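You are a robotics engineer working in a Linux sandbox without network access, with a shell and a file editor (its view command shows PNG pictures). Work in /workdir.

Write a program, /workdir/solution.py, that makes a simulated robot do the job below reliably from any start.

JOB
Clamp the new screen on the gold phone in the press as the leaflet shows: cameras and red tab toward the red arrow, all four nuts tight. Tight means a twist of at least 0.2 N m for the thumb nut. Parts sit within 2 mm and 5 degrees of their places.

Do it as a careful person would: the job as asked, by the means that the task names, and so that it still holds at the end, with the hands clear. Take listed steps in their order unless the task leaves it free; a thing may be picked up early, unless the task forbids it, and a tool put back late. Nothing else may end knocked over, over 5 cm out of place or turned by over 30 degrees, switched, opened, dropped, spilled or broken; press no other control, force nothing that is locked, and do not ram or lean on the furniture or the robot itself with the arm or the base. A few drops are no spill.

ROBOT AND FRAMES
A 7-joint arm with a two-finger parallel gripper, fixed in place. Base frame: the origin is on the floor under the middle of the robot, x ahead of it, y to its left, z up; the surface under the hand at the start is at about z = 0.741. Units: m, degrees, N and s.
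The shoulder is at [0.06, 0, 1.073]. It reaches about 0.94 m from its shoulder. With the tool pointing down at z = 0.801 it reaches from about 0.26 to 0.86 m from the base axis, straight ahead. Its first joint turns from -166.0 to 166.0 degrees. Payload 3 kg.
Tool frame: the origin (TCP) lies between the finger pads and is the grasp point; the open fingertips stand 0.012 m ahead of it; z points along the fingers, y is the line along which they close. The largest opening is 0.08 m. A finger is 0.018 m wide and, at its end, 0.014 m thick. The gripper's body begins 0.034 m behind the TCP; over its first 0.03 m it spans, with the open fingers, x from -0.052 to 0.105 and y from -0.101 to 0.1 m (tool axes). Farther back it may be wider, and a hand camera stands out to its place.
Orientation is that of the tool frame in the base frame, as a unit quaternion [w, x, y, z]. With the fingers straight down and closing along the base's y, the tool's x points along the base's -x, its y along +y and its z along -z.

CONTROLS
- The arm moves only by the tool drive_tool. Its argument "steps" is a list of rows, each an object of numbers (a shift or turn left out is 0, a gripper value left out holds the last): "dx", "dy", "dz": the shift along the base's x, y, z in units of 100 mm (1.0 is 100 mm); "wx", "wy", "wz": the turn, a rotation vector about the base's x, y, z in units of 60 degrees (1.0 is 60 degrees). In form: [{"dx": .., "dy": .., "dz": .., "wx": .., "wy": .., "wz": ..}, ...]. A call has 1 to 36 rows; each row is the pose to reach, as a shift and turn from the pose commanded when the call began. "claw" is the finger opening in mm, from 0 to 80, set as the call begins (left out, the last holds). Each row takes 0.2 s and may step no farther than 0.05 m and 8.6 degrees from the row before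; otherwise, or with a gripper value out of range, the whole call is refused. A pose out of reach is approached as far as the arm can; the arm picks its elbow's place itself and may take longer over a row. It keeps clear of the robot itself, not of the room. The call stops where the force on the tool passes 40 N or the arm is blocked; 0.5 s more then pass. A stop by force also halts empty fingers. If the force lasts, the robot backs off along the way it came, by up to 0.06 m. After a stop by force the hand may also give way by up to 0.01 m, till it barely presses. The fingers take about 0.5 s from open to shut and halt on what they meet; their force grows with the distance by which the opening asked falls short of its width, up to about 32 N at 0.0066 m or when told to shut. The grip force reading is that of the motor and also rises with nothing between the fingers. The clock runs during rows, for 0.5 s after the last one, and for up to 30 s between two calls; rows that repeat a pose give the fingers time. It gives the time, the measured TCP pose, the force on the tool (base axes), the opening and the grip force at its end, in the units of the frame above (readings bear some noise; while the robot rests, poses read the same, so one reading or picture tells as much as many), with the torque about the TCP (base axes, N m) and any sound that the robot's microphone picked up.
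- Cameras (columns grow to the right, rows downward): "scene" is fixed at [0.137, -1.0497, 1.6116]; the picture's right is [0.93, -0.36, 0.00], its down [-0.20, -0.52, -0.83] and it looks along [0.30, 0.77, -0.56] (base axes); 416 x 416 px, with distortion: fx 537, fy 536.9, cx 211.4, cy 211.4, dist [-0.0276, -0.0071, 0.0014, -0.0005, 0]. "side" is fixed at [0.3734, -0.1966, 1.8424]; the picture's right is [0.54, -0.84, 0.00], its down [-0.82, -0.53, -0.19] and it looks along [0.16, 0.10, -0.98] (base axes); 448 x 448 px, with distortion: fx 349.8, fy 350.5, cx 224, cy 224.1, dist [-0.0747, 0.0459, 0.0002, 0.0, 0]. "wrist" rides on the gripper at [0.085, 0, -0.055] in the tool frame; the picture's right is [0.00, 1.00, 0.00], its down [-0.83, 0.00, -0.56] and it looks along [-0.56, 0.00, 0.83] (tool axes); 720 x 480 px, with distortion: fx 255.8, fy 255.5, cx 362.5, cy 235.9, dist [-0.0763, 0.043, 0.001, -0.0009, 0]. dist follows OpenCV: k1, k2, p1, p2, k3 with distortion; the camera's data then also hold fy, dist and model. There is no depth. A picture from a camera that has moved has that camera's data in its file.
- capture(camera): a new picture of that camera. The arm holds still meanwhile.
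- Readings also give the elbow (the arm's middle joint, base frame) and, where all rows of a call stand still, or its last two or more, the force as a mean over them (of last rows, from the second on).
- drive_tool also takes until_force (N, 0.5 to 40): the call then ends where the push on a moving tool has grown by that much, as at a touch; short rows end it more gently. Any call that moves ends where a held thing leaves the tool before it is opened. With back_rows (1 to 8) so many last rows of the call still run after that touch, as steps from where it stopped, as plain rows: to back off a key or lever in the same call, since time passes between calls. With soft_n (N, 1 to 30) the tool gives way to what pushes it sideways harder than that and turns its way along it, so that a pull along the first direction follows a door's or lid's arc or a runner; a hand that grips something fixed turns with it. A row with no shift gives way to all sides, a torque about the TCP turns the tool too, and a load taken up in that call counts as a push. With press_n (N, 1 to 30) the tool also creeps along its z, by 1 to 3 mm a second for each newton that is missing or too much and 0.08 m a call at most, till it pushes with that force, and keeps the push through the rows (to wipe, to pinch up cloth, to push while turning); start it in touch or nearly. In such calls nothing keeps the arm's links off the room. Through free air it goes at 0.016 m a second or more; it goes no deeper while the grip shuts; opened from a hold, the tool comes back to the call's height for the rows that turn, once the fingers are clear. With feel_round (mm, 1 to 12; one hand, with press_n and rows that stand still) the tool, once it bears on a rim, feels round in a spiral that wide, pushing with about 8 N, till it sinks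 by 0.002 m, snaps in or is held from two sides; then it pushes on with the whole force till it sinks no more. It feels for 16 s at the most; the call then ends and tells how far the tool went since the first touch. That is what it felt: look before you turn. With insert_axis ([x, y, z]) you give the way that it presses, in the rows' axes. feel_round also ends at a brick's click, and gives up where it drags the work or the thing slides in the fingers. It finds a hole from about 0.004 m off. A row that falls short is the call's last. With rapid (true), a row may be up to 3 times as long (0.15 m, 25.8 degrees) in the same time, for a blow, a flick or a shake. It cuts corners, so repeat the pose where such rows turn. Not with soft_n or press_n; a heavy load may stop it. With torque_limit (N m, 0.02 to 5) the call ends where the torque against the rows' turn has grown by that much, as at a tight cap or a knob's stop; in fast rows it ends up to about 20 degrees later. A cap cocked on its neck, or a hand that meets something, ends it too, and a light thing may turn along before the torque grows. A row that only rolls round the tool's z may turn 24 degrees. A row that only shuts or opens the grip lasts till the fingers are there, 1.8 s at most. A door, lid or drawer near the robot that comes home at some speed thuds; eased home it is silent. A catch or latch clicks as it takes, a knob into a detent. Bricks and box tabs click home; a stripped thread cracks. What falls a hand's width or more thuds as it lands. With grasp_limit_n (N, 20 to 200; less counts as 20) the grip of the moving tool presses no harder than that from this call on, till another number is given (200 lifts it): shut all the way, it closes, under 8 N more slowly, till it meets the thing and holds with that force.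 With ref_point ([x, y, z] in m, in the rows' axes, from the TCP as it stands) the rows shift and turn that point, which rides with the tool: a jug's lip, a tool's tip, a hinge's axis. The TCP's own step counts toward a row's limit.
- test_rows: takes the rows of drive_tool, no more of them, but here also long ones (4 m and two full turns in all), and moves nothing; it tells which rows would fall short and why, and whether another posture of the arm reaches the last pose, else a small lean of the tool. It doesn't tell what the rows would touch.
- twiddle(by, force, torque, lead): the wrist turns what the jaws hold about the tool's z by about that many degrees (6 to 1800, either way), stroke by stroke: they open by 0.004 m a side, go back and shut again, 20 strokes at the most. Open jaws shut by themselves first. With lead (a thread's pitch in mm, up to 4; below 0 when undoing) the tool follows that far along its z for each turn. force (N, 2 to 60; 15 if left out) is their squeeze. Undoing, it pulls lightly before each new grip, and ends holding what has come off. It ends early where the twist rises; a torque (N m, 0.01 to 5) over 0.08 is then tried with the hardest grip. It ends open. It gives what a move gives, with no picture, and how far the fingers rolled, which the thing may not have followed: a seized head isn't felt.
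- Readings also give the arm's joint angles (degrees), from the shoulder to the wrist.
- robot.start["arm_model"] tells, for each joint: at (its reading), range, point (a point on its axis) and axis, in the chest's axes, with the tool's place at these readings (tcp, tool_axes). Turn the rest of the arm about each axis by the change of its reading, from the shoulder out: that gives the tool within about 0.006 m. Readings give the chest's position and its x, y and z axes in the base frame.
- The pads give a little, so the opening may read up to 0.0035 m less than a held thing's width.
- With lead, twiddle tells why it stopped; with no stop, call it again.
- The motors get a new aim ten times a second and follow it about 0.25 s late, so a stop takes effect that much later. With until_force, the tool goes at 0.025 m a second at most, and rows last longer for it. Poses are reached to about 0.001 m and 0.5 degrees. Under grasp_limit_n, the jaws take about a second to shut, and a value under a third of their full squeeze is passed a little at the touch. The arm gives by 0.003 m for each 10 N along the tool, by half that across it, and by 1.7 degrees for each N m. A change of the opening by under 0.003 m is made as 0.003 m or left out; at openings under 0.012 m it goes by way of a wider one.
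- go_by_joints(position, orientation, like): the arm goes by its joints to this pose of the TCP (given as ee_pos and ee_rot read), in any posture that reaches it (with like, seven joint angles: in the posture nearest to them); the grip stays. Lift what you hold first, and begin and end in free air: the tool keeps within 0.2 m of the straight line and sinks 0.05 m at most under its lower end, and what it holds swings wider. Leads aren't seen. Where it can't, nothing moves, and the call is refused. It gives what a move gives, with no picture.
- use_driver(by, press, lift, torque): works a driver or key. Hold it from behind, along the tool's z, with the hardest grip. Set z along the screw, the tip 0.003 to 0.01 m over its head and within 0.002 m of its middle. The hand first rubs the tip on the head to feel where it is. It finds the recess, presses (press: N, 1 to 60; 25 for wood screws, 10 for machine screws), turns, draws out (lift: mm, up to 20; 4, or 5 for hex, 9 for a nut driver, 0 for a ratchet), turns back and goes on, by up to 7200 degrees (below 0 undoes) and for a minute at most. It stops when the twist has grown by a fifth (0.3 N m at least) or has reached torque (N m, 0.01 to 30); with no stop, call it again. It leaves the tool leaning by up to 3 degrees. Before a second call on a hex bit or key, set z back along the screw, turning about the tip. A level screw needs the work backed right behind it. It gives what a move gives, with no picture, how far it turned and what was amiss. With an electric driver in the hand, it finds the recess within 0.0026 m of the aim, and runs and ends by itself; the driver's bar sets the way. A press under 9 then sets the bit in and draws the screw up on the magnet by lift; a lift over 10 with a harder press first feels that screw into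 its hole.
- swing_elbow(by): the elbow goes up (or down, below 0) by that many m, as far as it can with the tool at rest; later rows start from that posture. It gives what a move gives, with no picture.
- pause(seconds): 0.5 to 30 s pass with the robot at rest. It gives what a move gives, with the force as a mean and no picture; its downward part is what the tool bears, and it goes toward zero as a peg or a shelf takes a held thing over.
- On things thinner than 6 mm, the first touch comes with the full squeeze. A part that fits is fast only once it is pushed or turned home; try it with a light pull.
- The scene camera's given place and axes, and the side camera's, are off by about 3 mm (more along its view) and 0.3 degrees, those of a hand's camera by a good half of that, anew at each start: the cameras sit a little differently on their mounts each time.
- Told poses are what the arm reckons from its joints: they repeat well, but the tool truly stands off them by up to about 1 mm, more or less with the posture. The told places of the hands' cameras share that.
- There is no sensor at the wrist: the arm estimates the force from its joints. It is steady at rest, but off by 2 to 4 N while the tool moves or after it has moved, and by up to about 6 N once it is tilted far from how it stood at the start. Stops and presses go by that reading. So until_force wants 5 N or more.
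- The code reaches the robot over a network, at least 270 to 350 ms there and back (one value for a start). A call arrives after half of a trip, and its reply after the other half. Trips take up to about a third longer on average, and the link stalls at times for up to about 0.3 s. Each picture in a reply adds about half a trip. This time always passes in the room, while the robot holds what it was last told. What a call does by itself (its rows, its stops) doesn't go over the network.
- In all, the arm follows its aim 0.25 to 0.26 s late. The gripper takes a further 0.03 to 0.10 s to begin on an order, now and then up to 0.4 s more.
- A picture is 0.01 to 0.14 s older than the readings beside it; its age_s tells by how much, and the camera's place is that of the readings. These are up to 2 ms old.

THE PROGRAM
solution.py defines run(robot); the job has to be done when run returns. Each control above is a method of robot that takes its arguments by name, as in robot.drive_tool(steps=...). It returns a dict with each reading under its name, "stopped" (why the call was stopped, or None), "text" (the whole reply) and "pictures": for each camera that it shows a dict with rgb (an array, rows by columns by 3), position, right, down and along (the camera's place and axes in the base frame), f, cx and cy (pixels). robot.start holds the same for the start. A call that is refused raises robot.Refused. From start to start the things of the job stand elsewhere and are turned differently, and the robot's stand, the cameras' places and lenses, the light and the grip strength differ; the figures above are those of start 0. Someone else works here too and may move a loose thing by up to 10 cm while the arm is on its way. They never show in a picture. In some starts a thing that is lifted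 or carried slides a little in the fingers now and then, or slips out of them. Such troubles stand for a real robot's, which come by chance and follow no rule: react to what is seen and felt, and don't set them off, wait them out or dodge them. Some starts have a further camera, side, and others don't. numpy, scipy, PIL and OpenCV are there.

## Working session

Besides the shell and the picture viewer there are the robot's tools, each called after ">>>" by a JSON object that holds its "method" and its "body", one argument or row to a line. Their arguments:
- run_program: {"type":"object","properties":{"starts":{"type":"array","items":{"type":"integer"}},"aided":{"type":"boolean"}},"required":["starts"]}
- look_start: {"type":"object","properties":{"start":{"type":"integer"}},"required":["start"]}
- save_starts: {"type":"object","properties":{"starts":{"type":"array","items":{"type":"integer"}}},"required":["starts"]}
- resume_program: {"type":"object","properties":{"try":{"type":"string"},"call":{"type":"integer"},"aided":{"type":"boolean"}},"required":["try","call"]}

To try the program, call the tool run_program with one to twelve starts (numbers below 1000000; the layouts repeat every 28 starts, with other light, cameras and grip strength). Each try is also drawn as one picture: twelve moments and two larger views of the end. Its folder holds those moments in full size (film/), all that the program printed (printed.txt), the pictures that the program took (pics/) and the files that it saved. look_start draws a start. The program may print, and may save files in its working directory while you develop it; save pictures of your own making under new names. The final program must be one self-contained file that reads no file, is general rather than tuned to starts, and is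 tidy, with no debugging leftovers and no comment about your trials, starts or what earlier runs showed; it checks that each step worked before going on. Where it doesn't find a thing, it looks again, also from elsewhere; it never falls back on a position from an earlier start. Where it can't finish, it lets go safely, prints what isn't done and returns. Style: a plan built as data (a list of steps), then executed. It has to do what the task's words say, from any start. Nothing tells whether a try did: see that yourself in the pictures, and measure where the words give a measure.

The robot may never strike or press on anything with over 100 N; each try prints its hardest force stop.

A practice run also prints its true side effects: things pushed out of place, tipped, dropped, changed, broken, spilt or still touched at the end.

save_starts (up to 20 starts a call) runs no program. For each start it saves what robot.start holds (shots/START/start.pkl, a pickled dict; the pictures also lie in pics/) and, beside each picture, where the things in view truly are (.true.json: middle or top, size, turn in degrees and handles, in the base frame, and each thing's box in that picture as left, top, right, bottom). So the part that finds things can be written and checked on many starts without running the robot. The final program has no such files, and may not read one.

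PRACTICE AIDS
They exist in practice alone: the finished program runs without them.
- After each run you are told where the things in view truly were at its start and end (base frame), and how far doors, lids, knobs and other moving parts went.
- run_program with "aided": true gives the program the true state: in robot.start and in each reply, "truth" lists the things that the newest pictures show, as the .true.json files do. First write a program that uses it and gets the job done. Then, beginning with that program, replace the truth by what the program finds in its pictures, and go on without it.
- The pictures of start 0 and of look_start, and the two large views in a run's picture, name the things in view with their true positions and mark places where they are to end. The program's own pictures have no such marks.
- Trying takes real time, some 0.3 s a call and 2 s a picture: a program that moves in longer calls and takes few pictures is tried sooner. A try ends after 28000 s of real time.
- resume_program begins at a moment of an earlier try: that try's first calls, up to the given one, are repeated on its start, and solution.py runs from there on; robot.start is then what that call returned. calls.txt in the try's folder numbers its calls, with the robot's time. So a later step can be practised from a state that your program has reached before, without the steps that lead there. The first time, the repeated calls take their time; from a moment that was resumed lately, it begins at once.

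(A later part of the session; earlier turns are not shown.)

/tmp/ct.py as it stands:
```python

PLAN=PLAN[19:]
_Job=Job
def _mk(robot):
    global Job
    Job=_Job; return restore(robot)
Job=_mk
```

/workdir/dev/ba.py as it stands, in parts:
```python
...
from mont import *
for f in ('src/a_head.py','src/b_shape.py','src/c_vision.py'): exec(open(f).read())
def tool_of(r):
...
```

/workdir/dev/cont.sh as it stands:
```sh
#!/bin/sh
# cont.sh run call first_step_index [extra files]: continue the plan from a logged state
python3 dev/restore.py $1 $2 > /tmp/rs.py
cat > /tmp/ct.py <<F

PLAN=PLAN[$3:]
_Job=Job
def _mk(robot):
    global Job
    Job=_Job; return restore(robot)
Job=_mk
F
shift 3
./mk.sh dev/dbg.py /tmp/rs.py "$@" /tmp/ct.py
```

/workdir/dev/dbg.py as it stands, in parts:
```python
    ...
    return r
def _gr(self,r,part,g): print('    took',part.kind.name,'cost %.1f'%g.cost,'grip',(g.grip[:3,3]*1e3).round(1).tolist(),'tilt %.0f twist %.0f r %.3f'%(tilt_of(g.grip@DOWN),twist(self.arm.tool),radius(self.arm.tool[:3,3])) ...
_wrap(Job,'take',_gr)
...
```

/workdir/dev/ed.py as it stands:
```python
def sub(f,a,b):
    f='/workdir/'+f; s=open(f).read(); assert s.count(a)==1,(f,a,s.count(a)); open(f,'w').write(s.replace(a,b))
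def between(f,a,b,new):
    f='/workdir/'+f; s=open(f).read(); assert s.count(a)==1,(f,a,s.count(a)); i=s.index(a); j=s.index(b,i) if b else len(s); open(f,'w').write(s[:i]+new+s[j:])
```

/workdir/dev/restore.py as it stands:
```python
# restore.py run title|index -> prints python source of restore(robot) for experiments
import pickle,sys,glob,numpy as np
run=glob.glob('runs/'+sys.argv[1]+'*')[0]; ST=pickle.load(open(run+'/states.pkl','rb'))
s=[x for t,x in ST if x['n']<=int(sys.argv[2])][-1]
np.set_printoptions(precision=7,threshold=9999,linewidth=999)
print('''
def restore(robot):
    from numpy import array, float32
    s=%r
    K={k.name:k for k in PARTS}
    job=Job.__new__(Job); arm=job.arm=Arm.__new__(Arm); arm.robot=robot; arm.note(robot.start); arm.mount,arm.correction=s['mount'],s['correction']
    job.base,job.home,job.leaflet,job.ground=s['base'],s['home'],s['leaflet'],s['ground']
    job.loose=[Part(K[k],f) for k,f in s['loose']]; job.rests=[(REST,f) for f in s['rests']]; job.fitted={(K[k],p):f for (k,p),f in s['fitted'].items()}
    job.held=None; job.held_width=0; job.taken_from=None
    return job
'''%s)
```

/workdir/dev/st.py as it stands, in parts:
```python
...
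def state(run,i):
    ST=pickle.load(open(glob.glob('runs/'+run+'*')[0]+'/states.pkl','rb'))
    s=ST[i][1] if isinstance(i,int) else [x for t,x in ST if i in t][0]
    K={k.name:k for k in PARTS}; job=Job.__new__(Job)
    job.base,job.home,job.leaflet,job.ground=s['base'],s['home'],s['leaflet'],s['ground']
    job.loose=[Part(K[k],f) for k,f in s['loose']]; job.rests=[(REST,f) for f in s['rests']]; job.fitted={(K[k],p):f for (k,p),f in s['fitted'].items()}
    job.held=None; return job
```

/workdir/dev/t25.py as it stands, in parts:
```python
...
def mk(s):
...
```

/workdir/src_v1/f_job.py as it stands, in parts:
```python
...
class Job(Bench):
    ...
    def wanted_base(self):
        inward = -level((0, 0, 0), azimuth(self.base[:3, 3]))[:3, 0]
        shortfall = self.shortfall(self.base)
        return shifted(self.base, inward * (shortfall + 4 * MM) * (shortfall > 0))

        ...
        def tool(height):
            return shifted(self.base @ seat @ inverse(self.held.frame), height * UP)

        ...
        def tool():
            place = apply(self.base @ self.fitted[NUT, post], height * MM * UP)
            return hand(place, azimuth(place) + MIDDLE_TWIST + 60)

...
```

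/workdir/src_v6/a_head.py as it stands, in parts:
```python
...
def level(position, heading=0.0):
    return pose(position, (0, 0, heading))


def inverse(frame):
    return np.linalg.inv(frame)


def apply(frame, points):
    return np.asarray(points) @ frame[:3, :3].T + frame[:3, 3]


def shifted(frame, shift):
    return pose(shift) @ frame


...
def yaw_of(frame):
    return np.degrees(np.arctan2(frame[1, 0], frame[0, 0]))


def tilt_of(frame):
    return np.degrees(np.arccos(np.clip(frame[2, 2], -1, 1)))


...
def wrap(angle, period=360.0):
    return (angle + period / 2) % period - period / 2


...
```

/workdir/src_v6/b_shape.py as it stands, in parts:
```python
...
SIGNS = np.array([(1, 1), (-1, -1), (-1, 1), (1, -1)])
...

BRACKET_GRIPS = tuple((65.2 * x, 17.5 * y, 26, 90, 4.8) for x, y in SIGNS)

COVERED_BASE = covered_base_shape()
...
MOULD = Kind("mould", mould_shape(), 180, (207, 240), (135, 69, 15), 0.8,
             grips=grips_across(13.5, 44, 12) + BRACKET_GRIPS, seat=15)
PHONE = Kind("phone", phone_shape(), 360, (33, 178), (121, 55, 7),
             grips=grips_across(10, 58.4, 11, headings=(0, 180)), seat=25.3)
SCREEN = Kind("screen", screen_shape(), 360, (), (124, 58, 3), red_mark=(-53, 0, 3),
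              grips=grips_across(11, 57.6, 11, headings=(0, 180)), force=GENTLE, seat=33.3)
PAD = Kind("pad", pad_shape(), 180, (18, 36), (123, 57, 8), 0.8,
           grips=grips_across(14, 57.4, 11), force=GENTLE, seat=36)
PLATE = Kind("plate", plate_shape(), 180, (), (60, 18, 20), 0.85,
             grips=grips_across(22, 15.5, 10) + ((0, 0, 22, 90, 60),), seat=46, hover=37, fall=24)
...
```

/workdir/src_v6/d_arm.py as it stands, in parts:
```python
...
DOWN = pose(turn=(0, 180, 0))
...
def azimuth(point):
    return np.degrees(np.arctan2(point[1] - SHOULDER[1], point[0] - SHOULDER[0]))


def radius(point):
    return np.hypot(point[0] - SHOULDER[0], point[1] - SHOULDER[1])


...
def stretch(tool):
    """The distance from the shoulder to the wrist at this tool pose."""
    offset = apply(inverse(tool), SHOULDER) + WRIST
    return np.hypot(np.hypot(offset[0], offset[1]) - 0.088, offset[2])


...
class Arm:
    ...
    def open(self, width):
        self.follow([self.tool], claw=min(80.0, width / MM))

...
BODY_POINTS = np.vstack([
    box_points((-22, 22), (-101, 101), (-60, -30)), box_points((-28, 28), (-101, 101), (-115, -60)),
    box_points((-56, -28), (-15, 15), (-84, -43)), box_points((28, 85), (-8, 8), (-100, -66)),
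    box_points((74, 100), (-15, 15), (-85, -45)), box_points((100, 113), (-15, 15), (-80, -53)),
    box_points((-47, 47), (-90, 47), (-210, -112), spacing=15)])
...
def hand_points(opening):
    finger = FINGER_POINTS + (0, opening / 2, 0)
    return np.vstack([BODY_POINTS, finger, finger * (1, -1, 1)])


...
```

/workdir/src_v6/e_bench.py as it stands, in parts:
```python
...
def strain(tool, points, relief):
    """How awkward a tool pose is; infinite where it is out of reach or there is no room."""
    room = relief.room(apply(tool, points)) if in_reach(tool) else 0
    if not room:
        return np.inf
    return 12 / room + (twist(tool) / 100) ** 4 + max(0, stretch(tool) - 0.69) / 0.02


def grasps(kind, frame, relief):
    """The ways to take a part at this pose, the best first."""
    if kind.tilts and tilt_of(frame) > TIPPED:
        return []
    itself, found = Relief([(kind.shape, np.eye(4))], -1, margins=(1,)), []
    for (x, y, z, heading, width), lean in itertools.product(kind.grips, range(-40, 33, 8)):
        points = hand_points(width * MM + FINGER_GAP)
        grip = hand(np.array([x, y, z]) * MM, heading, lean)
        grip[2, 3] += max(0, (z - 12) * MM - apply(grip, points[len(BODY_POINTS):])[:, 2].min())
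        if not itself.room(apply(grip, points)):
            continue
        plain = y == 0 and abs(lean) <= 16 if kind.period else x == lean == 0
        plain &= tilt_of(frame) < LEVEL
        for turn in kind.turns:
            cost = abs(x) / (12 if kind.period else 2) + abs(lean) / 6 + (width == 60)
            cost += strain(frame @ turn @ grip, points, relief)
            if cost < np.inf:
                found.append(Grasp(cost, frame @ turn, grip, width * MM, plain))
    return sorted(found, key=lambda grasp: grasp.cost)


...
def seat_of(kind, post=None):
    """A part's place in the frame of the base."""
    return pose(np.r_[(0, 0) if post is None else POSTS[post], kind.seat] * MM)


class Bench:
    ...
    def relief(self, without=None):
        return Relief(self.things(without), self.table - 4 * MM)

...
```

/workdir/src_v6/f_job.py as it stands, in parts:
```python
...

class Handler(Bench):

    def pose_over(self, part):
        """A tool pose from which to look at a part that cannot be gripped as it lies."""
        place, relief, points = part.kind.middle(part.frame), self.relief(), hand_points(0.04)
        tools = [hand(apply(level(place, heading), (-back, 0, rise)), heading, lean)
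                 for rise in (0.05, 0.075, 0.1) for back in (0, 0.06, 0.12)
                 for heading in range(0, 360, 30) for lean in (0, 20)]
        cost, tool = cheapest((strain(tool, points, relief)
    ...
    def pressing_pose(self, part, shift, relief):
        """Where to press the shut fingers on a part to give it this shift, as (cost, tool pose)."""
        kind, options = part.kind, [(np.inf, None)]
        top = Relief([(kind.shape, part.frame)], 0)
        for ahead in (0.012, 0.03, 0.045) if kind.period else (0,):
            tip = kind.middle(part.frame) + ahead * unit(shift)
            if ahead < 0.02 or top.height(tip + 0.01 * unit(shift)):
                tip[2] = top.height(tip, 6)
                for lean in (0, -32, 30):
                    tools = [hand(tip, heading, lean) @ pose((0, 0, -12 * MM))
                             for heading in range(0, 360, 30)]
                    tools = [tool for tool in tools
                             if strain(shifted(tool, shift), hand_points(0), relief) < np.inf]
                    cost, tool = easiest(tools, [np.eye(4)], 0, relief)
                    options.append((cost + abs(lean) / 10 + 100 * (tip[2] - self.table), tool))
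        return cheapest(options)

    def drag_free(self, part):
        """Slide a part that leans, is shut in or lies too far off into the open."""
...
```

```bash
cd /workdir && python3 - <<'E'
exec(open('dev/ed.py').read())
sub('src/b_shape.py',"""BRACKET_GRIPS = tuple((65.2 * x, 17.5 * y, 26, 90, 4.8) for x, y in SIGNS)
""","""# On the end wall of one of the mould's corner brackets, or across its outer wall.
BRACKET_GRIPS = tuple((x * sign_x, y * sign_y, z, 90, width) for sign_x, sign_y in SIGNS
                      for x, y, z, width in ((65.2, 17.5, 26, 4.8), (56, 38, 23, 23.2)))
""")
sub('src/e_bench.py',"""            cost += strain(frame @ turn @ grip, points, relief)
""","""            cost += max(0, abs(y) - 20) / 3 + strain(frame @ turn @ grip, points, relief)
""")
sub('src/f_job.py',"for ahead in (0.012, 0.03, 0.045) if","for ahead in (0.012, 0.03, 0.045, 0.06, 0.072) if")
sub('src/f_job.py',"for lean in (0, -32, 30):","for lean in (0, -32, 30, -42):")
E
cat > dev/t33.py <<'E'
exec(open('dev/t25.py').read().split("if __name__")[0])
cases=[(8,MOULD,59),(12,MOULD,80),(12,PLATE,351),(22,MOULD,52),(22,MOULD,49),(26,MOULD,352),(11,PLATE,341),(11,PLATE,24),(11,PLATE,19),(15,MOULD,108),(15,MOULD,98),(15,MOULD,103),(21,MOULD,27),(21,MOULD,25),(21,MOULD,32),(23,MOULD,37),(23,MOULD,14),(2,PLATE,334)]
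for s,kind,a in cases[int(sys.argv[1])::2]:
    job=mk(s); job.base=job.wanted_base()
    for k in (MOULD,PHONE,SCREEN,PAD,PLATE):
        part=[p for p in job.loose if p.kind is k][0]
        if k is kind: break
        job.loose.remove(part); job.fitted[k,None]=seat_of(k)
    part.frame=shifted(part.frame,level((0,0,0),a)[:3,0]*.1); t0=time.time()
    g=grasps(kind,part.frame,job.relief(part)); tag='%d %s r %.3f ax %.0f'%(s,kind.name,radius(part.frame[:3,3]),wrap(yaw_of(part.frame)-azimuth(part.frame[:3,3]),180))
    if g: print(tag,'grasp',g[0].cost,g[0].grip[:3,3]); continue
    try: job.pose_over(part); job.drag_free(part)
    except Stop: print(tag,'drag %.0fs'%(time.time()-t0),flush=True)
    except Trouble as e: print(tag,e,'%.0fs'%(time.time()-t0),flush=True)
E
python3 dev/t33.py 0 > /tmp/a0 & python3 dev/t33.py 1 > /tmp/a1; wait; cat /tmp/a0 /tmp/a1
python3 - <<'E'
exec(open('dev/st.py').read())
job=state('042_start184',-1); p=[p for p in job.loose if p.kind is MOULD][0]
p.frame=level([.4323,.8388,.741],152.5)
for g in grasps(MOULD,p.frame,job.relief(p))[:4]: print(g.cost,g.grip[:3,3],tilt_of(g.grip@DOWN),stretch(g.frame@g.grip))
E
```

```text
8 mould r 0.927 ax 39 drag 19s
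12 plate r 0.968 ax -16 the hand cannot get at the plate 11s
22 mould r 0.928 ax 72 grasp 21.397028728088983 [-0.056       0.038       0.02597762]
11 plate r 0.930 ax 22 drag 17s
11 plate r 0.961 ax 18 the hand cannot get at the plate 10s
15 mould r 0.956 ax 47 the hand cannot get at the mould 15s
21 mould r 0.919 ax 69 the hand cannot get at the mould 13s
21 mould r 0.919 ax 68 grasp 20.572682518413842 [-0.056       0.038       0.02594585]
23 mould r 0.924 ax -30 drag 20s
12 mould r 0.950 ax 79 the hand cannot get at the mould 20s
22 mould r 0.927 ax 71 grasp 20.84122251851047 [-0.056       0.038       0.02597762]
26 mould r 0.960 ax 56 the hand cannot get at the mould 16s
11 plate r 0.962 ax 18 the hand cannot get at the plate 12s
15 mould r 0.948 ax 46 the hand cannot get at the mould 15s
15 mould r 0.952 ax 46 the hand cannot get at the mould 23s
21 mould r 0.919 ax 69 the hand cannot get at the mould 10s
23 mould r 0.926 ax -33 drag 18s
2 plate r 0.886 ax 40 drag 17s
22.27382029922711 [-0.056       0.038       0.02597762] 39.99999999999997 0.7075183148327553
```

```bash
cd /workdir && echo 'PLAN=PLAN[:8]' > /tmp/cut.py && dev/cont.sh 042_start184 147 6 /tmp/cut.py && tail -8 solution.py
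```

```text
PLAN=PLAN[:8]

PLAN=PLAN[6:]
_Job=Job
def _mk(robot):
    global Job
    Job=_Job; return restore(robot)
Job=_mk
```

>>> {"method": "resume_program", "body": {
  "try": "042_start184",
  "call": 147
}}

```text
start 184: the program ran to its end; ended at 408 s after 60 calls; force stops 0; side effects: none; picture: runs/043_start184/film.png
truly, at the start (base frame, m): press base middle [0.596, 0.583, 0.78], turned -35.0 degrees; phone mould middle [0.47, 0.749, 0.755], turned -28.0 degrees; opened gold phone middle [0.295, 0.631, 0.76], turned -28.0 degrees; new screen middle [0.356, 0.711, 0.757], turned -39.0 degrees; pressure pad middle [0.648, 0.35, 0.747], turned -45.0 degrees; pressure plate middle [0.763, 0.455, 0.755], turned -36.0 degrees; rubber buffer middle [0.481, 0.531, 0.75], turned 180.0 degrees; rubber buffer middle [0.55, 0.319, 0.75], turned -42.0 degrees; rubber buffer middle [0.749, 0.31, 0.75], turned -70.0 degrees; rubber buffer middle [0.574, 0.457, 0.75], turned -40.0 degrees; thumb nut middle [0.458, 0.487, 0.749], turned -161.0 degrees; thumb nut middle [0.636, 0.27, 0.749], turned -108.0 degrees; thumb nut middle [0.713, 0.241, 0.749], turned -177.0 degrees; thumb nut middle [0.509, 0.276, 0.747], turned -125.0 degrees
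truly, at the end (base frame, m): press base middle [0.551, 0.542, 0.78], turned -35.0 degrees; phone mould middle [0.551, 0.542, 0.77], turned -35.0 degrees; opened gold phone middle [0.552, 0.542, 0.771], turned -35.0 degrees; new screen middle [0.356, 0.711, 0.757], turned -39.0 degrees; pressure pad middle [0.648, 0.35, 0.747], turned -45.0 degrees; pressure plate middle [0.763, 0.455, 0.755], turned -36.0 degrees; rubber buffer middle [0.391, 0.519, 0.75], turned 147.0 degrees; rubber buffer middle [0.55, 0.319, 0.75], turned -42.0 degrees; rubber buffer middle [0.749, 0.31, 0.75], turned -70.0 degrees; rubber buffer middle [0.507, 0.424, 0.75], turned -53.0 degrees; thumb nut middle [0.404, 0.581, 0.749], turned -133.0 degrees; thumb nut middle [0.636, 0.27, 0.749], turned -108.0 degrees; thumb nut middle [0.713, 0.241, 0.749], turned -177.0 degrees; thumb nut middle [0.509, 0.276, 0.747], turned -125.0 degrees; leaflet middle [0.748, 0.738, 0.873], turned -45.0 degrees; screen rest middle [0.356, 0.711, 0.749], turned -39.0 degrees
The screen is clamped on the phone, and all four nuts are tight. | last: == #38 t370 cpu8 lay the phone in the mould, cameras toward the arrow  grip 33.7
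```

```bash
cd /workdir && cut -c1-170 runs/043_start184/debug.txt | head -50
```

```text
== #0 t296 cpu1 set the mould on the two pins
      #4 swing_elbow t306 z832.1 F[2.5, 1.0, -0.8] op37.1 |   0 None [14.7, -152.4]
      #6 p2 measure 0.90 n542 d[0.1, -0.8, 0.1] r[0.2, -0.0, 0.0]
    seen [432.3, 838.2, 741.1] y152.7 t0.0 []
    took mould cost 22.3 grip [-56.0, 38.0, 26.0] tilt 40 twist 135 r 0.877 op 22.6
      #15 drive_tool t330 z766.3 F[3.1, -0.4, -1.9] op22.6 | stopped in row 13: the force on the tool changed by as much as was asked; t 
    laid [424.1, 400.4, 740.9] y77.5 t0.9
      #18 swing_elbow t337 z816.2 F[2.8, -0.6, 0.7] op37.6 |   0 None [-34.0, -37.3]
      #22 p4 measure 0.90 n658 d[0.3, -0.2, 0.2] r[-0.3, -1.0, 0.2]
    seen [424.3, 400.6, 741.1] y77.7 t0.0 []
    took mould cost 0.8 grip [0.0, 0.0, 13.5] tilt 0 twist -15 r 0.541 op 43.4
      #30 p5 measure_held 0.79 n185 d[-0.5, 0.1, 0.4] r[-0.2, -1.0, 0.1]
      #30 p5 measure_base 0.89 n136 d[-0.5, 0.3, 0.0] r[-0.0, -0.0, -0.0]
      #32 p6 measure_held 0.78 n183 d[-0.0, -0.0, 0.0] r[0.0, -0.0, 0.0]
      #32 p6 measure_base 0.82 n89 d[-0.2, 0.2, 0.0] r[0.0, -0.0, -0.0]
      #34 drive_tool t366 z770.8 F[4.0, -3.6, 2.2] op43.4 | stopped in row 12: the force on the tool changed by as much as was asked; t 
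      #35 p7 measure_held 0.85 n200 d[0.4, -0.0, -0.1] r[0.3, 0.0, -0.0]
      offset 0.6 over 1.0 turn 0.4
      #38 p8 put_in 0.85 n314 d[-0.4, 0.1, 1.1] r[0.2, 0.1, 0.2]
      offset 0.4 over 1.1 turn 0.2
      offset 0.4 over 1.1 turn 0.2
== #38 t370 cpu8 lay the phone in the mould, cameras toward the arrow
      #44 p10 measure 0.96 n563 d[-0.6, 0.7, -0.3] r[-0.3, 0.7, 0.2]
    seen [294.9, 630.5, 755.2] y-28.1 t0.0 []
    took phone cost 1.2 grip [0.0, 0.0, 10.0] tilt 0 twist 37 r 0.673 op 57.4
      #52 p11 measure_held 0.91 n240 d[0.2, -0.1, 0.7] r[-0.1, 0.2, -0.0]
      #52 p11 measure_base 0.88 n89 d[-0.1, -0.6, 0.0] r[-0.0, -0.0, 0.0]
      #54 p12 measure_held 0.90 n239 d[0.0, -0.0, 0.0] r[-0.1, -0.1, 0.0]
      #54 p12 measure_base 0.71 n103 d[0.9, 0.6, 0.0] r[0.0, -0.0, 0.0]
      #56 drive_tool t403 z776.1 F[0.5, 0.1, -0.9] op57.4 | stopped in row 12: the force on the tool changed by as much as was asked; t 
      #57 p13 measure_held 0.88 n217 d[-0.1, -0.0, 0.0] r[0.0, 0.1, 0.0]
      offset 0.4 over 0.5 turn 0.2
      #60 p14 put_in 0.95 n252 d[-0.2, 0.4, -0.2] r[0.0, 0.2, -0.1]
      offset 0.5 over -0.2 turn 0.2
      offset 0.5 over -0.2 turn 0.2
The screen is clamped on the phone, and all four nuts are tight.
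```

View /workdir/runs/043_start184/film.png

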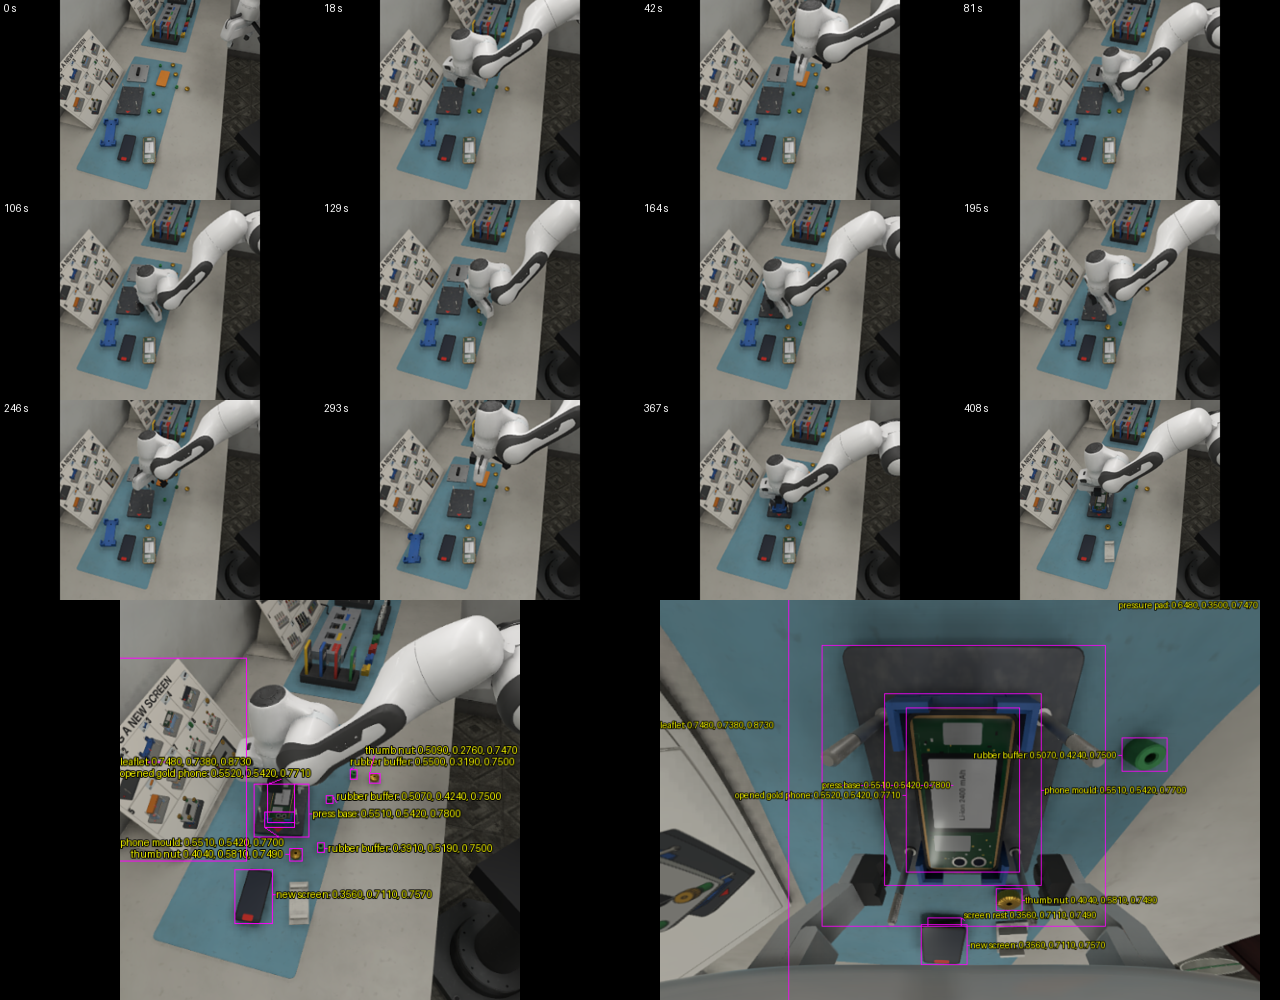

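```bash
cd /workdir && cat > dev/t34.py <<'E'
exec(open('dev/t25.py').read().split("if __name__")[0])
if sys.argv[1]=='old':
    exec(open('src_v6/f_job.py').read().replace('class Handler','class Old'))
    Job.pressing_pose=Old.pressing_pose
cases=[(12,PLATE,None),(2,PLATE,334),(9,PLATE,318),(11,PLATE,341),(23,MOULD,14),(15,MOULD,168),(8,MOULD,59),(14,SCREEN,62),(2,PAD,336)]
for s,kind,a in cases:
    job=mk(s); job.base=job.wanted_base()
    for k in (MOULD,PHONE,SCREEN,PAD,PLATE):
        part=[p for p in job.loose if p.kind is k][0]
        if k is kind: break
        job.loose.remove(part); job.fitted[k,None]=seat_of(k)
    if a is not None: part.frame=shifted(part.frame,level((0,0,0),a)[:3,0]*.1); part.frame[2,3]=job.table
    t0=time.time()
    g=grasps(kind,part.frame,job.relief(part)); tag='%d %s r %.3f ax %.0f'%(s,kind.name,radius(part.frame[:3,3]),wrap(yaw_of(part.frame)-azimuth(part.frame[:3,3]),180))
    if g: print(tag,'grasp',g[0].cost,g[0].grip[:3,3]); continue
    def stop(t,o):
        L=sys._getframe(1).f_locals; tool=L['tool']; pts=apply(tool,hand_points(0)[len(BODY_POINTS):]); low=pts[pts[:,2]<pts[:,2].min()+1e-4].mean(0)
        print(tag,'tilt %.0f'%tilt_of(tool@DOWN),'edge',(apply(inverse(part.frame),low)*1e3).round(),'shift',(L['shift']@part.frame[:3,:3]*1e3).round(),'stretch %.3f cost %.1f'%(stretch(tool),L['cost']),'%.0fs'%(time.time()-t0),flush=True); raise Stop
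    job.travel=stop
    try: job.drag_free(part)
    except Stop: pass
    except Trouble as e: print(tag,e,'%.0fs'%(time.time()-t0),flush=True)
E
python3 dev/t34.py old > /tmp/a0 & python3 dev/t34.py new > /tmp/a1; wait; cat /tmp/a0; echo; cat /tmp/a1
```

```text
12 plate r 0.890 ax -19 tilt 30 edge [50. 18.  4.] shift [70. 26.  0.] stretch 0.683 cost 13.6 13s
2 plate r 0.886 ax 40 tilt 30 edge [ 40. -34.   3.] shift [ 57. -48.   0.] stretch 0.679 cost 13.7 21s
9 plate r 0.921 ax 51 tilt 32 edge [ 39. -35.   3.] shift [ 73. -61.   0.] stretch 0.711 cost 25.0 10s
11 plate r 0.930 ax 22 the hand cannot get at the plate 17s
23 mould r 0.924 ax -30 the hand cannot get at the mould 23s
15 mould r 0.860 ax 43 grasp 18.14087751125871 [0.056      0.038      0.02594585]
8 mould r 0.927 ax 39 the hand cannot get at the mould 13s
14 screen r 0.878 ax 52 tilt 32 edge [ 43. -15.  -2.] shift [113. -20.   0.] stretch 0.702 cost 17.4 12s
2 pad r 0.631 ax -44 tilt 0 edge [  4. -11.   9.] shift [ 12. -33.   0.] stretch 0.548 cost 5.8 5s

12 plate r 0.890 ax -19 tilt 30 edge [62. 26.  4.] shift [70. 26.  0.] stretch 0.678 cost 13.6 18s
2 plate r 0.886 ax 40 tilt 30 edge [ 63. -44.   3.] shift [ 57. -48.   0.] stretch 0.688 cost 13.7 29s
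9 plate r 0.921 ax 51 tilt 30 edge [ 67. -42.   3.] shift [121. -70.   0.] stretch 0.692 cost 17.7 13s
11 plate r 0.930 ax 22 tilt 30 edge [-63.  49.   3.] shift [-61.  51.   0.] stretch 0.699 cost 17.2 19s
23 mould r 0.924 ax -30 tilt 30 edge [-63. -25.  22.] shift [-75. -27.   0.] stretch 0.698 cost 19.2 23s
15 mould r 0.860 ax 43 grasp 18.14087751125871 [0.056      0.038      0.02594585]
8 mould r 0.927 ax 39 tilt 30 edge [-62.  26.  22.] shift [-56.  21.   0.] stretch 0.703 cost 21.1 16s
14 screen r 0.878 ax 52 tilt 32 edge [ 43. -15.  -2.] shift [113. -20.   0.] stretch 0.702 cost 17.4 9s
2 pad r 0.631 ax -44 tilt 0 edge [  4. -11.   9.] shift [ 12. -33.   0.] stretch 0.548 cost 5.8 5s
```

```bash
cd /workdir && python3 - <<'E'
exec(open('dev/ed.py').read())
sub('src/f_job.py',"""                    options.append((cost + abs(lean) / 10 + 100 * (tip[2] - self.table), tool))
""","""                    cost += abs(lean) / 10 + 100 * (tip[2] - self.table) + (20 * ahead) ** 4
                    options.append((cost, tool))
""")
E
python3 dev/t34.py new; ./mk.sh dev/dbg.py; awk 'length>100' src/*.py
```

```text
12 plate r 0.890 ax -19 tilt 30 edge [50. 18.  4.] shift [70. 26.  0.] stretch 0.683 cost 14.3 24s
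2 plate r 0.886 ax 40 tilt 30 edge [ 28. -25.   3.] shift [ 57. -48.   0.] stretch 0.694 cost 14.0 23s
9 plate r 0.921 ax 51 tilt 30 edge [ 46. -49.   3.] shift [ 67. -80.   0.] stretch 0.706 cost 20.0 10s
11 plate r 0.930 ax 22 tilt 30 edge [-64.  23.   3.] shift [-70.  26.   0.] stretch 0.707 cost 19.3 16s
23 mould r 0.924 ax -30 tilt 42 edge [-46. -23.   4.] shift [-82. -48.   0.] stretch 0.708 cost 21.2 19s
15 mould r 0.860 ax 43 grasp 18.14087751125871 [0.056      0.038      0.02594585]
8 mould r 0.927 ax 39 tilt 30 edge [-62.  26.  22.] shift [-56.  21.   0.] stretch 0.703 cost 23.1 13s
14 screen r 0.878 ax 52 tilt 32 edge [ 43. -15.  -2.] shift [113. -20.   0.] stretch 0.702 cost 18.1 12s
2 pad r 0.631 ax -44 tilt 0 edge [  4. -11.   9.] shift [ 12. -33.   0.] stretch 0.548 cost 5.8 6s
```

```bash
cd /workdir && sed -n 1,90p src/b_shape.py; cat src/c_vision.py
```

```text
# ---------------------------------------------------------------------------------------------
# Shapes of the parts
# ---------------------------------------------------------------------------------------------

# Mixes of red, green and blue that are higher inside a contour than outside it.
ANY = (0.0, 0.0, 0.0)
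DARK = (-0.58, -0.58, -0.58)
LIGHT = (0.58, 0.58, 0.58)
BLUE = (-0.3, -0.7, 1.0)
YELLOW = (0.9, 0.0, -0.9)
GREEN = (-0.4, 1.0, -0.6)
RED = (1.0, -0.7, -0.3)


def oblong(length, width, radius=0.0, at=(0, 0)):
    """The corners of a rounded rectangle, counter-clockwise, in millimetres."""
    corners = []
    for quarter, sign in enumerate(((1, 1), (-1, 1), (-1, -1), (1, -1))):
        centre = np.multiply(sign, (length / 2 - radius, width / 2 - radius)) + at
        for angle in (quarter + np.linspace(0, 1, 6 if radius else 1)) * np.pi / 2:
            corners.append(centre + radius * np.array([np.cos(angle), np.sin(angle)]))
    return np.array(corners)


def circle(diameter, at=(0, 0), sides=24):
    angles = np.arange(sides) * 2 * np.pi / sides
    return np.c_[np.cos(angles), np.sin(angles)] * diameter / 2 + at


class Shape:
    """Convex solids, with the edges along which a picture of them is measured."""

    def __init__(self, spacing=2.3):
        self.solids, self.corners, self.edges, self.spacing = [], [], [], spacing

    def solid(self, corners):
        corners = np.asarray(corners) * MM
        self.corners.append(corners)
        self.solids.append(np.unique(ConvexHull(corners).equations.round(8), axis=0))
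        return self

    def line(self, start, end, colour, is_mark):
        length = np.linalg.norm(end - start)
        count = max(1, round(length / self.spacing))
        for share in (np.arange(count) + 0.5) / count:
            point = (start + share * (end - start)) * MM
            self.edges.append(np.r_[point, (end - start) / length, colour, is_mark])

    def contour(self, outline, height, colour, is_mark=True):
        """A level contour, counter-clockwise as it is seen.

        A mark counts wherever it shows, any other contour only as silhouette.
        """
        ring = np.c_[outline, np.full(len(outline), height)]
        for start, end in zip(ring, np.roll(ring, -1, axis=0)):
            self.line(start, end, colour, is_mark)
        return self

    def prism(self, outline, bottom, top, colour=None):
        """An upright solid. With a colour, its silhouette is measured too."""
        self.solid([(x, y, z) for x, y in outline for z in (bottom, top)])
        if colour is not None:
            self.contour(outline, top, colour, False).contour(outline, bottom, colour, False)
            for corner in outline:
                self.line(np.r_[corner, bottom], np.r_[corner, top], colour, False)
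        return self

    def depth(self, frame, origin, rays):
        """How far along each ray the shape at this pose is met; infinite where it is not."""
        origin, rays = apply(inverse(frame), origin), rays @ frame[:3, :3]
        nearest = np.full(len(rays), np.inf)
        for planes in self.solids:
            rate = rays @ planes[:, :3].T + 1e-12
            reach = -(planes[:, :3] @ origin + planes[:, 3]) / rate
            enter = np.where(rate < 0, reach, 0).max(axis=1)
            leave = np.where(rate > 0, reach, np.inf).min(axis=1)
            nearest = np.where(enter < leave, np.minimum(nearest, enter), nearest)
        return nearest


def hand_shape(opening):
    """The fingers and the gripper's body in the tool frame, drawn a little large."""
    shape, half = Shape(), opening / MM / 2
    for side in (-1, 1):
        shape.solid([(x, side * (half + y), z) for x in (-11, 11)
                     for y, z in ((-1.5, 13), (15, 13), (-1.5, -10), (21, -10))])
        shape.solid([(x, side * (half + y), z) for x in (-13, 13)
                     for y, z in ((-1, -8), (19, -6), (-1, -36), (30, -36))])
    return shape.prism(oblong(44, 210), -100, -33)

# ---------------------------------------------------------------------------------------------
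# Measuring poses in pictures
# ---------------------------------------------------------------------------------------------

class View:
    """A picture with its camera. The camera frame has x to the right, y down and z ahead."""

    def __init__(self, picture):
        self.image = np.asarray(picture["rgb"], np.float32)
        self.told = pose(picture["position"])
        axes = np.c_[picture["right"], picture["down"], picture["along"]]
        self.told[:3, :3] = Rotation.from_matrix(axes).as_matrix()
        self.frame = self.told
        self.focal = np.array([picture["f"], picture.get("fy", picture["f"])])
        self.centre = np.array([picture["cx"], picture["cy"]])
        self.dist = np.r_[picture.get("dist", ()), np.zeros(5)][:5]
        self.blockers = []

    def pixels(self, local):
        """Where points given in the camera frame show."""
        depth = np.maximum(local[..., 2], 1e-4)
        x, y = np.clip(local[..., 0] / depth, -3, 3), np.clip(local[..., 1] / depth, -3, 3)
        k1, k2, p1, p2, k3 = self.dist
        square = x * x + y * y
        bounded = np.minimum(square, 2 * np.sum((self.centre / self.focal) ** 2))
        gain = 1 + bounded * (k1 + bounded * (k2 + bounded * k3))
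        u = x * gain + 2 * p1 * x * y + p2 * (square + 2 * x * x)
        v = y * gain + 2 * p2 * x * y + p1 * (square + 2 * y * y)
        return np.stack([u, v], -1) * self.focal + self.centre

    def project(self, points):
        return self.pixels(apply(inverse(self.frame), points))

    def scale(self, points):
        """How many pixels make a metre at these points."""
        return self.focal[0] / np.maximum(apply(inverse(self.frame), points)[:, 2], 0.03)

    def rays(self, pixels):
        """The directions in which these pixels look."""
        plain = (np.reshape(pixels, (-1, 1, 2)) - self.centre) / self.focal
        local = cv2.undistortPoints(plain, np.eye(3), self.dist)[:, 0]
        return unit(np.c_[local, np.ones(len(local))]) @ self.frame[:3, :3].T

    def contains(self, pixels, margin=0):
        size = np.array(self.image.shape[1::-1])
        return ((pixels >= margin) & (pixels <= size - 1 - margin)).all(axis=-1)

    def sample(self, pixels):
        pixels = pixels.astype(np.float32)
        return cv2.remap(self.image, pixels[..., 0], pixels[..., 1], cv2.INTER_CUBIC,
                         borderMode=cv2.BORDER_REPLICATE)

    def hidden(self, points, blockers=()):
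        """Which points lie behind the hand or behind one of the (shape, pose) blockers."""
        eye = self.frame[:3, 3]
        hidden = np.zeros(len(points), bool)
        for shape, frame in [*self.blockers, *blockers]:
            hidden |= shape.depth(frame, eye, points - eye) < 0.998
        return hidden

    def shows(self, points, blockers=()):
        return self.contains(self.project(points), 4) & ~self.hidden(points, blockers)


def visible_edges(view, shape, frame, blockers):
    """The edge points that the view shows: own coordinates, pixels, outward normals, colours."""
    edges = np.asarray(shape.edges)
    points, along = apply(frame, edges[:, :3]), edges[:, 3:6] @ frame[:3, :3].T
    eye = view.frame[:3, 3]
    keep = view.contains(view.project(points), 6)
    keep[keep] = shape.depth(frame, eye, points[keep] - eye) > 0.994
    edges, points, along = edges[keep], points[keep], along[keep]
    rays, is_mark = points - eye, edges[:, 9] > 0
    across = unit(np.cross(rays, along)) * np.linalg.norm(rays, axis=1)[:, None] / view.focal[0]

    def free(offset):
        return np.isinf(shape.depth(frame, eye, rays + offset * across))

    one_side, other_side = free(0.03) & free(3), free(-0.03) & free(-3)
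    keep = is_mark | (one_side != other_side)
    across[~is_mark & other_side] *= -1
    for offset in (-3, 3):
        keep &= ~view.hidden(points + offset * across, blockers)
        keep &= ~is_mark | (shape.depth(frame, eye, rays + offset * across) > 0.96)
    points, along, across = points[keep], along[keep], across[keep]
    pixels = view.project(points)
    normals = unit(view.project(points + 1e-4 * along) - pixels)[:, ::-1] * (1, -1)
    normals *= np.sign(np.sum(normals * (view.project(points + across) - pixels), 1))[:, None]
    return edges[keep, :3], pixels, normals, edges[keep, 6:9]


def assembly_edges(view, members, frame, blockers):
    """The same for a list of (shape, pose) members that move as one and hide each other."""
    placed, found = [(shape, frame @ place) for shape, place in members], []
    for index, (_, place) in enumerate(members):
        others = [*blockers, *placed[:index], *placed[index + 1:]]
        local, *rest = visible_edges(view, *placed[index], others)
        found.append((apply(place, local), *rest))
    return [np.concatenate(arrays) for arrays in zip(*found)]


def match_edges(view, shape, frame, blockers, reach):
    """Find the edges of a shape or an assembly within reach pixels of where the pose puts them.

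    Returns their own coordinates, the pixels found, the normals and weights (0 where none).
    """
    members = [(shape, np.eye(4))] if isinstance(shape, Shape) else shape
    local, pixels, normals, colours = assembly_edges(view, members, frame, blockers)
    if not len(local):
        return local, pixels, normals, np.zeros(0)
    offsets = np.arange(-reach - 2.5, reach + 2.6, 0.5)
    lines = pixels[:, None] + offsets[:, None] * normals[:, None]
    along = normals[:, None, ::-1] * (1, -1)
    profiles = sum(view.sample(lines + step * along) for step in (-1, 0, 1)) / 3
    slopes = -2 * ndimage.gaussian_filter1d(profiles, 1.4, axis=1, order=1, mode="nearest")
    strength = np.where(colours.any(axis=1)[:, None], np.einsum("nkc,nc->nk", slopes, colours),
                        np.linalg.norm(slopes, axis=2))
    peaks = (strength > np.roll(strength, 1, 1)) & (strength >= np.roll(strength, -1, 1))
    peaks &= np.abs(offsets) <= reach
    score = peaks * np.sqrt(np.maximum(strength, 0)) * np.exp(-0.7 * (offsets / reach) ** 2)
    best, rows = np.clip(score.argmax(axis=1), 1, len(offsets) - 2), np.arange(len(local))
    before, top, after = (strength[rows, best + step] for step in (-1, 0, 1))
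    found = offsets[best] + 0.25 * (before - after) / np.minimum(before - 2 * top + after, -1e-6)
    weights = np.clip((top - 2.5) / 8, 0, 1) * (score.max(axis=1) > 0)
    return local, pixels + np.clip(found, -reach, reach)[:, None] * normals, normals, weights


def solve(errors, weights, spread, values, scale):
    """Robust least squares; the values are drawn toward zero with the given spreads."""
    for _ in range(4):
        now = errors(values)
        slopes = np.array([errors(values + 1e-3 * step) - now for step in np.eye(len(values))]).T
        slopes *= 1e3
        trust = weights / (1 + (now / scale) ** 2) ** 2
        normal = slopes.T @ (slopes * trust[:, None]) + np.diag(1 / spread ** 2)
        values = values - np.linalg.solve(normal, slopes.T @ (trust * now) + values / spread ** 2)
    return values


def nudge(values):
    """The small motion given as three millimetres and three degrees."""
    return pose(values[:3] * MM, values[3:6])


class Fit(NamedTuple):
    frame: np.ndarray
    share: float = 0.0          # of the visible edge points, those that agree with the pose
    count: int = 0
    correction: np.ndarray = np.eye(4)

    def suits(self, kind):
        return self.share > kind.usual_share - 0.27 and self.count > 20


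def fit(views, shape, guess, spread, blockers=(), reaches=(8, 5, 3, 2), start=0.0):
    """Fit a pose near the guess. The spread tells how far it may be off, along and about its axes.

    With six more spreads, a correction of the camera's place on the hand is fitted as well.
    """
    spread, calibrating = np.asarray(spread, float), len(spread) > 6
    values, views = start * spread, [copy.copy(view) for view in views]
    for reach in reaches:
        matches = [match_edges(view, shape, guess @ nudge(values), blockers, reach)
                   for view in views]
        weights = np.concatenate([match[3] for match in matches] + [[]])
        if np.count_nonzero(weights) < 12:
            return Fit(guess)

        def errors(trial):
            parts = []
            for view, (local, found, normals, _) in zip(views, matches):
                camera = view.told @ nudge(trial[6:]) if calibrating else view.frame
                pixels = view.pixels(apply(inverse(camera) @ guess @ nudge(trial), local))
                parts.append(np.sum((pixels - found) * normals, axis=1))
            return np.concatenate(parts)

        values = solve(errors, weights, spread, values, max(0.6, reach / 3))
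        for view in views if calibrating else ():
            view.frame = view.told @ nudge(values[6:])
    frame = guess @ nudge(values)
    scales = np.concatenate([view.scale(apply(frame, match[0]))
                             for view, match in zip(views, matches)])
    agree = (np.abs(errors(values)) < np.maximum(0.8, 0.35 * MM * scales)) & (weights > 0)
    correction = nudge(values[6:]) if calibrating else np.eye(4)
    return Fit(frame, agree.mean(), agree.sum(), correction)


def best_fit(views, shape, guess, spread, blockers=(), enough=0.88):
    """A fit can lock onto a neighbouring edge, so a poor one is tried again from all round."""
    best = fit(views, shape, guess, spread, blockers, (4, 3, 2))
    axes = np.eye(len(spread))[np.flatnonzero(np.asarray(spread[:6]) > 1.5)]
    for start in [0.0, *(sign * axis for axis in axes for sign in (0.8, -0.8))]:
        if best.share >= enough:
            break
        best = max(best, fit(views, shape, guess, spread, blockers, start=start),
                   key=lambda result: result.share * result.count)
    return best


# ---------------------------------------------------------------------------------------------
# Finding parts in pictures
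# ---------------------------------------------------------------------------------------------

def patches(view, hues):
    """The outlines of the patches with these hues, or of the dark ones, at several thresholds."""
    smooth = cv2.GaussianBlur(view.image / 255, (0, 0), 0.7)
    hue, saturation, value = cv2.split(cv2.cvtColor(smooth, cv2.COLOR_RGB2HSV))
    if hues:
        masks = [(hue > hues[0]) & (hue < hues[1]) & (saturation > least)
                 for least in (0.4, 0.25, 0.14)]
        masks = [ndimage.binary_closing(mask, iterations=2) for mask in masks]
    else:
        masks = [ndimage.binary_opening(value < share * np.median(value))
                 for share in (0.38, 0.48, 0.58, 0.7, 0.85)]
    for mask in masks:
        outlines, _ = cv2.findContours(mask.astype(np.uint8), cv2.RETR_LIST, cv2.CHAIN_APPROX_NONE)
        yield from (cv2.convexHull(outline) for outline in outlines if len(outline) > 16)


def guesses(view, kind, heights):
    """Level poses, at these heights, at which a patch of the kind's colour and size shows."""
    eye, room, found = view.frame[:3, 3], 12 + 2 * kind.patch[2], []
    for outline, height in itertools.product(patches(view, kind.hues), heights):
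        rays = view.rays(outline)
        if rays[:, 2].max() > -0.4 or height > eye[2] - 0.06:
            continue
        points = eye + rays * (height + kind.patch[2] * MM - eye[2]) / rays[:, 2:]
        middle, size, angle = cv2.minAreaRect((points[:, :2] / MM).astype(np.float32))
        excess = np.sort(size)[::-1] - kind.patch[:2]
        guess = level([*np.multiply(middle, MM), height], angle + 90 * (size[1] > size[0]))
        if (excess > -5 - 0.1 * np.array(kind.patch[:2])).all() and (excess < room).all():
            if all(gap_between(guess, other) > 3 * MM for other in found):
                found.append(guess)
    return found


def marked(views, kind, frame):
    """Whether the red mark, if the kind has one, shows where this pose puts it."""
    if not kind.red_mark:
        return True
    points = apply(frame, (kind.red_mark + np.outer((-7, 0, 7), (0, 1, 0))) * MM)
    colours = [colour for view in views
               for colour in view.sample(view.project(points)[None])[0, view.shows(points)]]
    return any(red - green > 0.1 * red + 8 + 2 * abs(green - blue) for red, green, blue in colours)


def leeway(kind, shift, rise, tilt, turn):
    """The spread of a fit for this kind; a round part has no heading."""
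    return [shift, shift, rise, tilt, tilt, turn if kind.period else 0.01]


def level_pose(view, kind, guess, blockers):
    """The pose near the guess at which a part that lies flat shows in one view, or None."""
    spread = leeway(kind, 10, 8 if kind.period else 1, 0.3, 10)
    fits = [fit([view], kind.shape, guess @ level((0, 0, 0), turn), spread, blockers)
            for turn in ((0, 180) if kind.period == 360 else (0,))]
    fits = [result for result in fits if result.share > 0.45 and marked([view], kind, result.frame)]
    return max(fits, key=lambda result: result.share).frame if fits else None


def fallen_pose(views, kind, guess, blockers):
    """The pose near the guess at which a part that may lie anyhow shows in the views, or None."""
    if kind.period:
        turns = [level((0, 0, 0), turn) @ pose(turn=tilt) for turn in range(0, kind.period, 180)
                 for tilt in ((0, 0, 0), (15, 0, 0), (-15, 0, 0), (0, 8, 0), (0, -8, 0))]
    else:
        turns = [level((0, 0, 0), turn) @ pose(turn=(0, tilt, 0)) for tilt in (0, *kind.tilts)
                 for turn in range(0, 360, 30 if tilt % 180 else 360)]
    fits = []
    for turn in turns:
        frame = shifted(guess @ turn, kind.middle(guess) - kind.middle(guess @ turn))
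        frame = shifted(frame, (guess[2, 3] - kind.bottom(frame)) * UP)
        fits.append(fit(views, kind.shape, frame, leeway(kind, 8, 5, 8, 6), blockers,
                        (12, 8, 5, 3, 2)))
    fits = [result for result in fits if result.count > 20 and marked(views, kind, result.frame)
            and kind.bottom(result.frame) > guess[2, 3] - 9 * MM]
    return max(fits, key=lambda result: result.share).frame if fits else None


def find(views, kind, heights, blockers=(), plausible=lambda frame: True, fallen=False):
    """The fits for every place where a part of this kind shows in the views, the best first."""
    found, tried = [], []

    def is_new(frame):
        return all(kind.apart(frame, other.frame) for other in found)

    for view in views:
        for guess in filter(plausible, guesses(view, kind, heights)):
            middle = kind.middle(guess)[None]
            if not is_new(guess) or view.hidden(middle, blockers)[0]:
                continue
            near = sorted((other for other in views if other.shows(middle, blockers)[0]),
                          key=lambda other: gap_between(other.frame, guess))[:4]
            if not fallen:
                frame = level_pose(view, kind, guess, blockers)
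            elif len(near) > 1 and all(gap_between(guess, other) > 8 * MM for other in tried):
                tried.append(guess)
                frame = fallen_pose(near[:3], kind, guess, blockers)
            else:
                continue
            if frame is not None:
                spread = leeway(kind, 4, 4, 4 if fallen else 1, 2)
                result = best_fit(near, kind.shape, frame, spread, blockers,
                                  kind.usual_share - 0.05)
                if result.suits(kind) and is_new(result.frame) and plausible(result.frame):
                    found.append(result)
    return sorted(found, key=lambda result: -result.share)


def tracked_points(first, second):
    """The places of the corners that can be followed from one view into the other."""
    before, after = (cv2.cvtColor(view.image.astype(np.uint8), cv2.COLOR_RGB2GRAY)
                     for view in (first, second))
    corners = cv2.goodFeaturesToTrack(before, 1200, 0.005, 4)
    if corners is None:
        return np.zeros((0, 3))
    rays = first.rays(corners)
    ends = np.array(second.project(first.frame[:3, 3] + 0.4 * rays)[:, None], np.float32, order="C")
    ends, status, _ = cv2.calcOpticalFlowPyrLK(before, after, corners, ends, winSize=(13, 13),
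                                               maxLevel=2, flags=cv2.OPTFLOW_USE_INITIAL_FLOW)
    others = second.rays(ends)
    normals = np.cross(rays, others)
    baseline = second.frame[:3, 3] - first.frame[:3, 3]
    ranges = np.sum(np.cross(baseline, others) * normals, 1) / (np.sum(normals ** 2, 1) + 1e-12)
    points = first.frame[:3, 3] + ranges[:, None] * rays
    misses = np.linalg.norm(second.project(points) - ends[:, 0], axis=1)
    return points[(status[:, 0] > 0) & (misses < 0.8) & (ranges > 0.15) & (ranges < 0.8)]


def find_leaflet(views, base):
    """The leaflet's pose, or None: its print gives its plane, its edges the place in that plane."""
    points = tracked_points(*views) - base[:3, 3]
    points = points[(points[:, 2] > 0.015) & (points[:, 2] < 0.3)
                    & (np.linalg.norm(points[:, :2], axis=1) < 0.5)]
    if len(points) < 40:
        return None
    trios = points[np.random.default_rng(0).integers(len(points), size=(600, 3))]
    normals = unit(np.cross(trios[:, 1] - trios[:, 0], trios[:, 2] - trios[:, 0]) + 1e-12)
    on_plane = np.abs(normals @ points.T - np.sum(normals * trios[:, 0], 1)[:, None]) < 4 * MM
    points = points[on_plane[np.argmax(on_plane.sum(axis=1) * (np.abs(normals[:, 2]) < 0.75))]]
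    middle = np.median(points, axis=0)
    normal = np.linalg.svd(points - points.mean(axis=0), full_matrices=False)[2][2]
    normal *= np.sign(normal[2])
    across = unit(np.cross(UP, normal))
    slope = np.cross(normal, across)
    sheet = pose(base[:3, 3] + middle - slope * middle[2] / max(slope[2], 0.1))
    sheet[:3, :3] = np.c_[across, slope, normal]
    sheet = sheet @ pose((0, 0, normal @ (points.mean(axis=0) - middle)))
    fits = [fit(views, LEAFLET, sheet @ pose((offset, 0, 0)), [15, 5, 4, 1, 1, 0.3])
            for offset in np.arange(-0.12, 0.121, 0.02)]
    best = max(fits, key=lambda result: result.count)
    return best.frame if best.share > 0.65 else None
```

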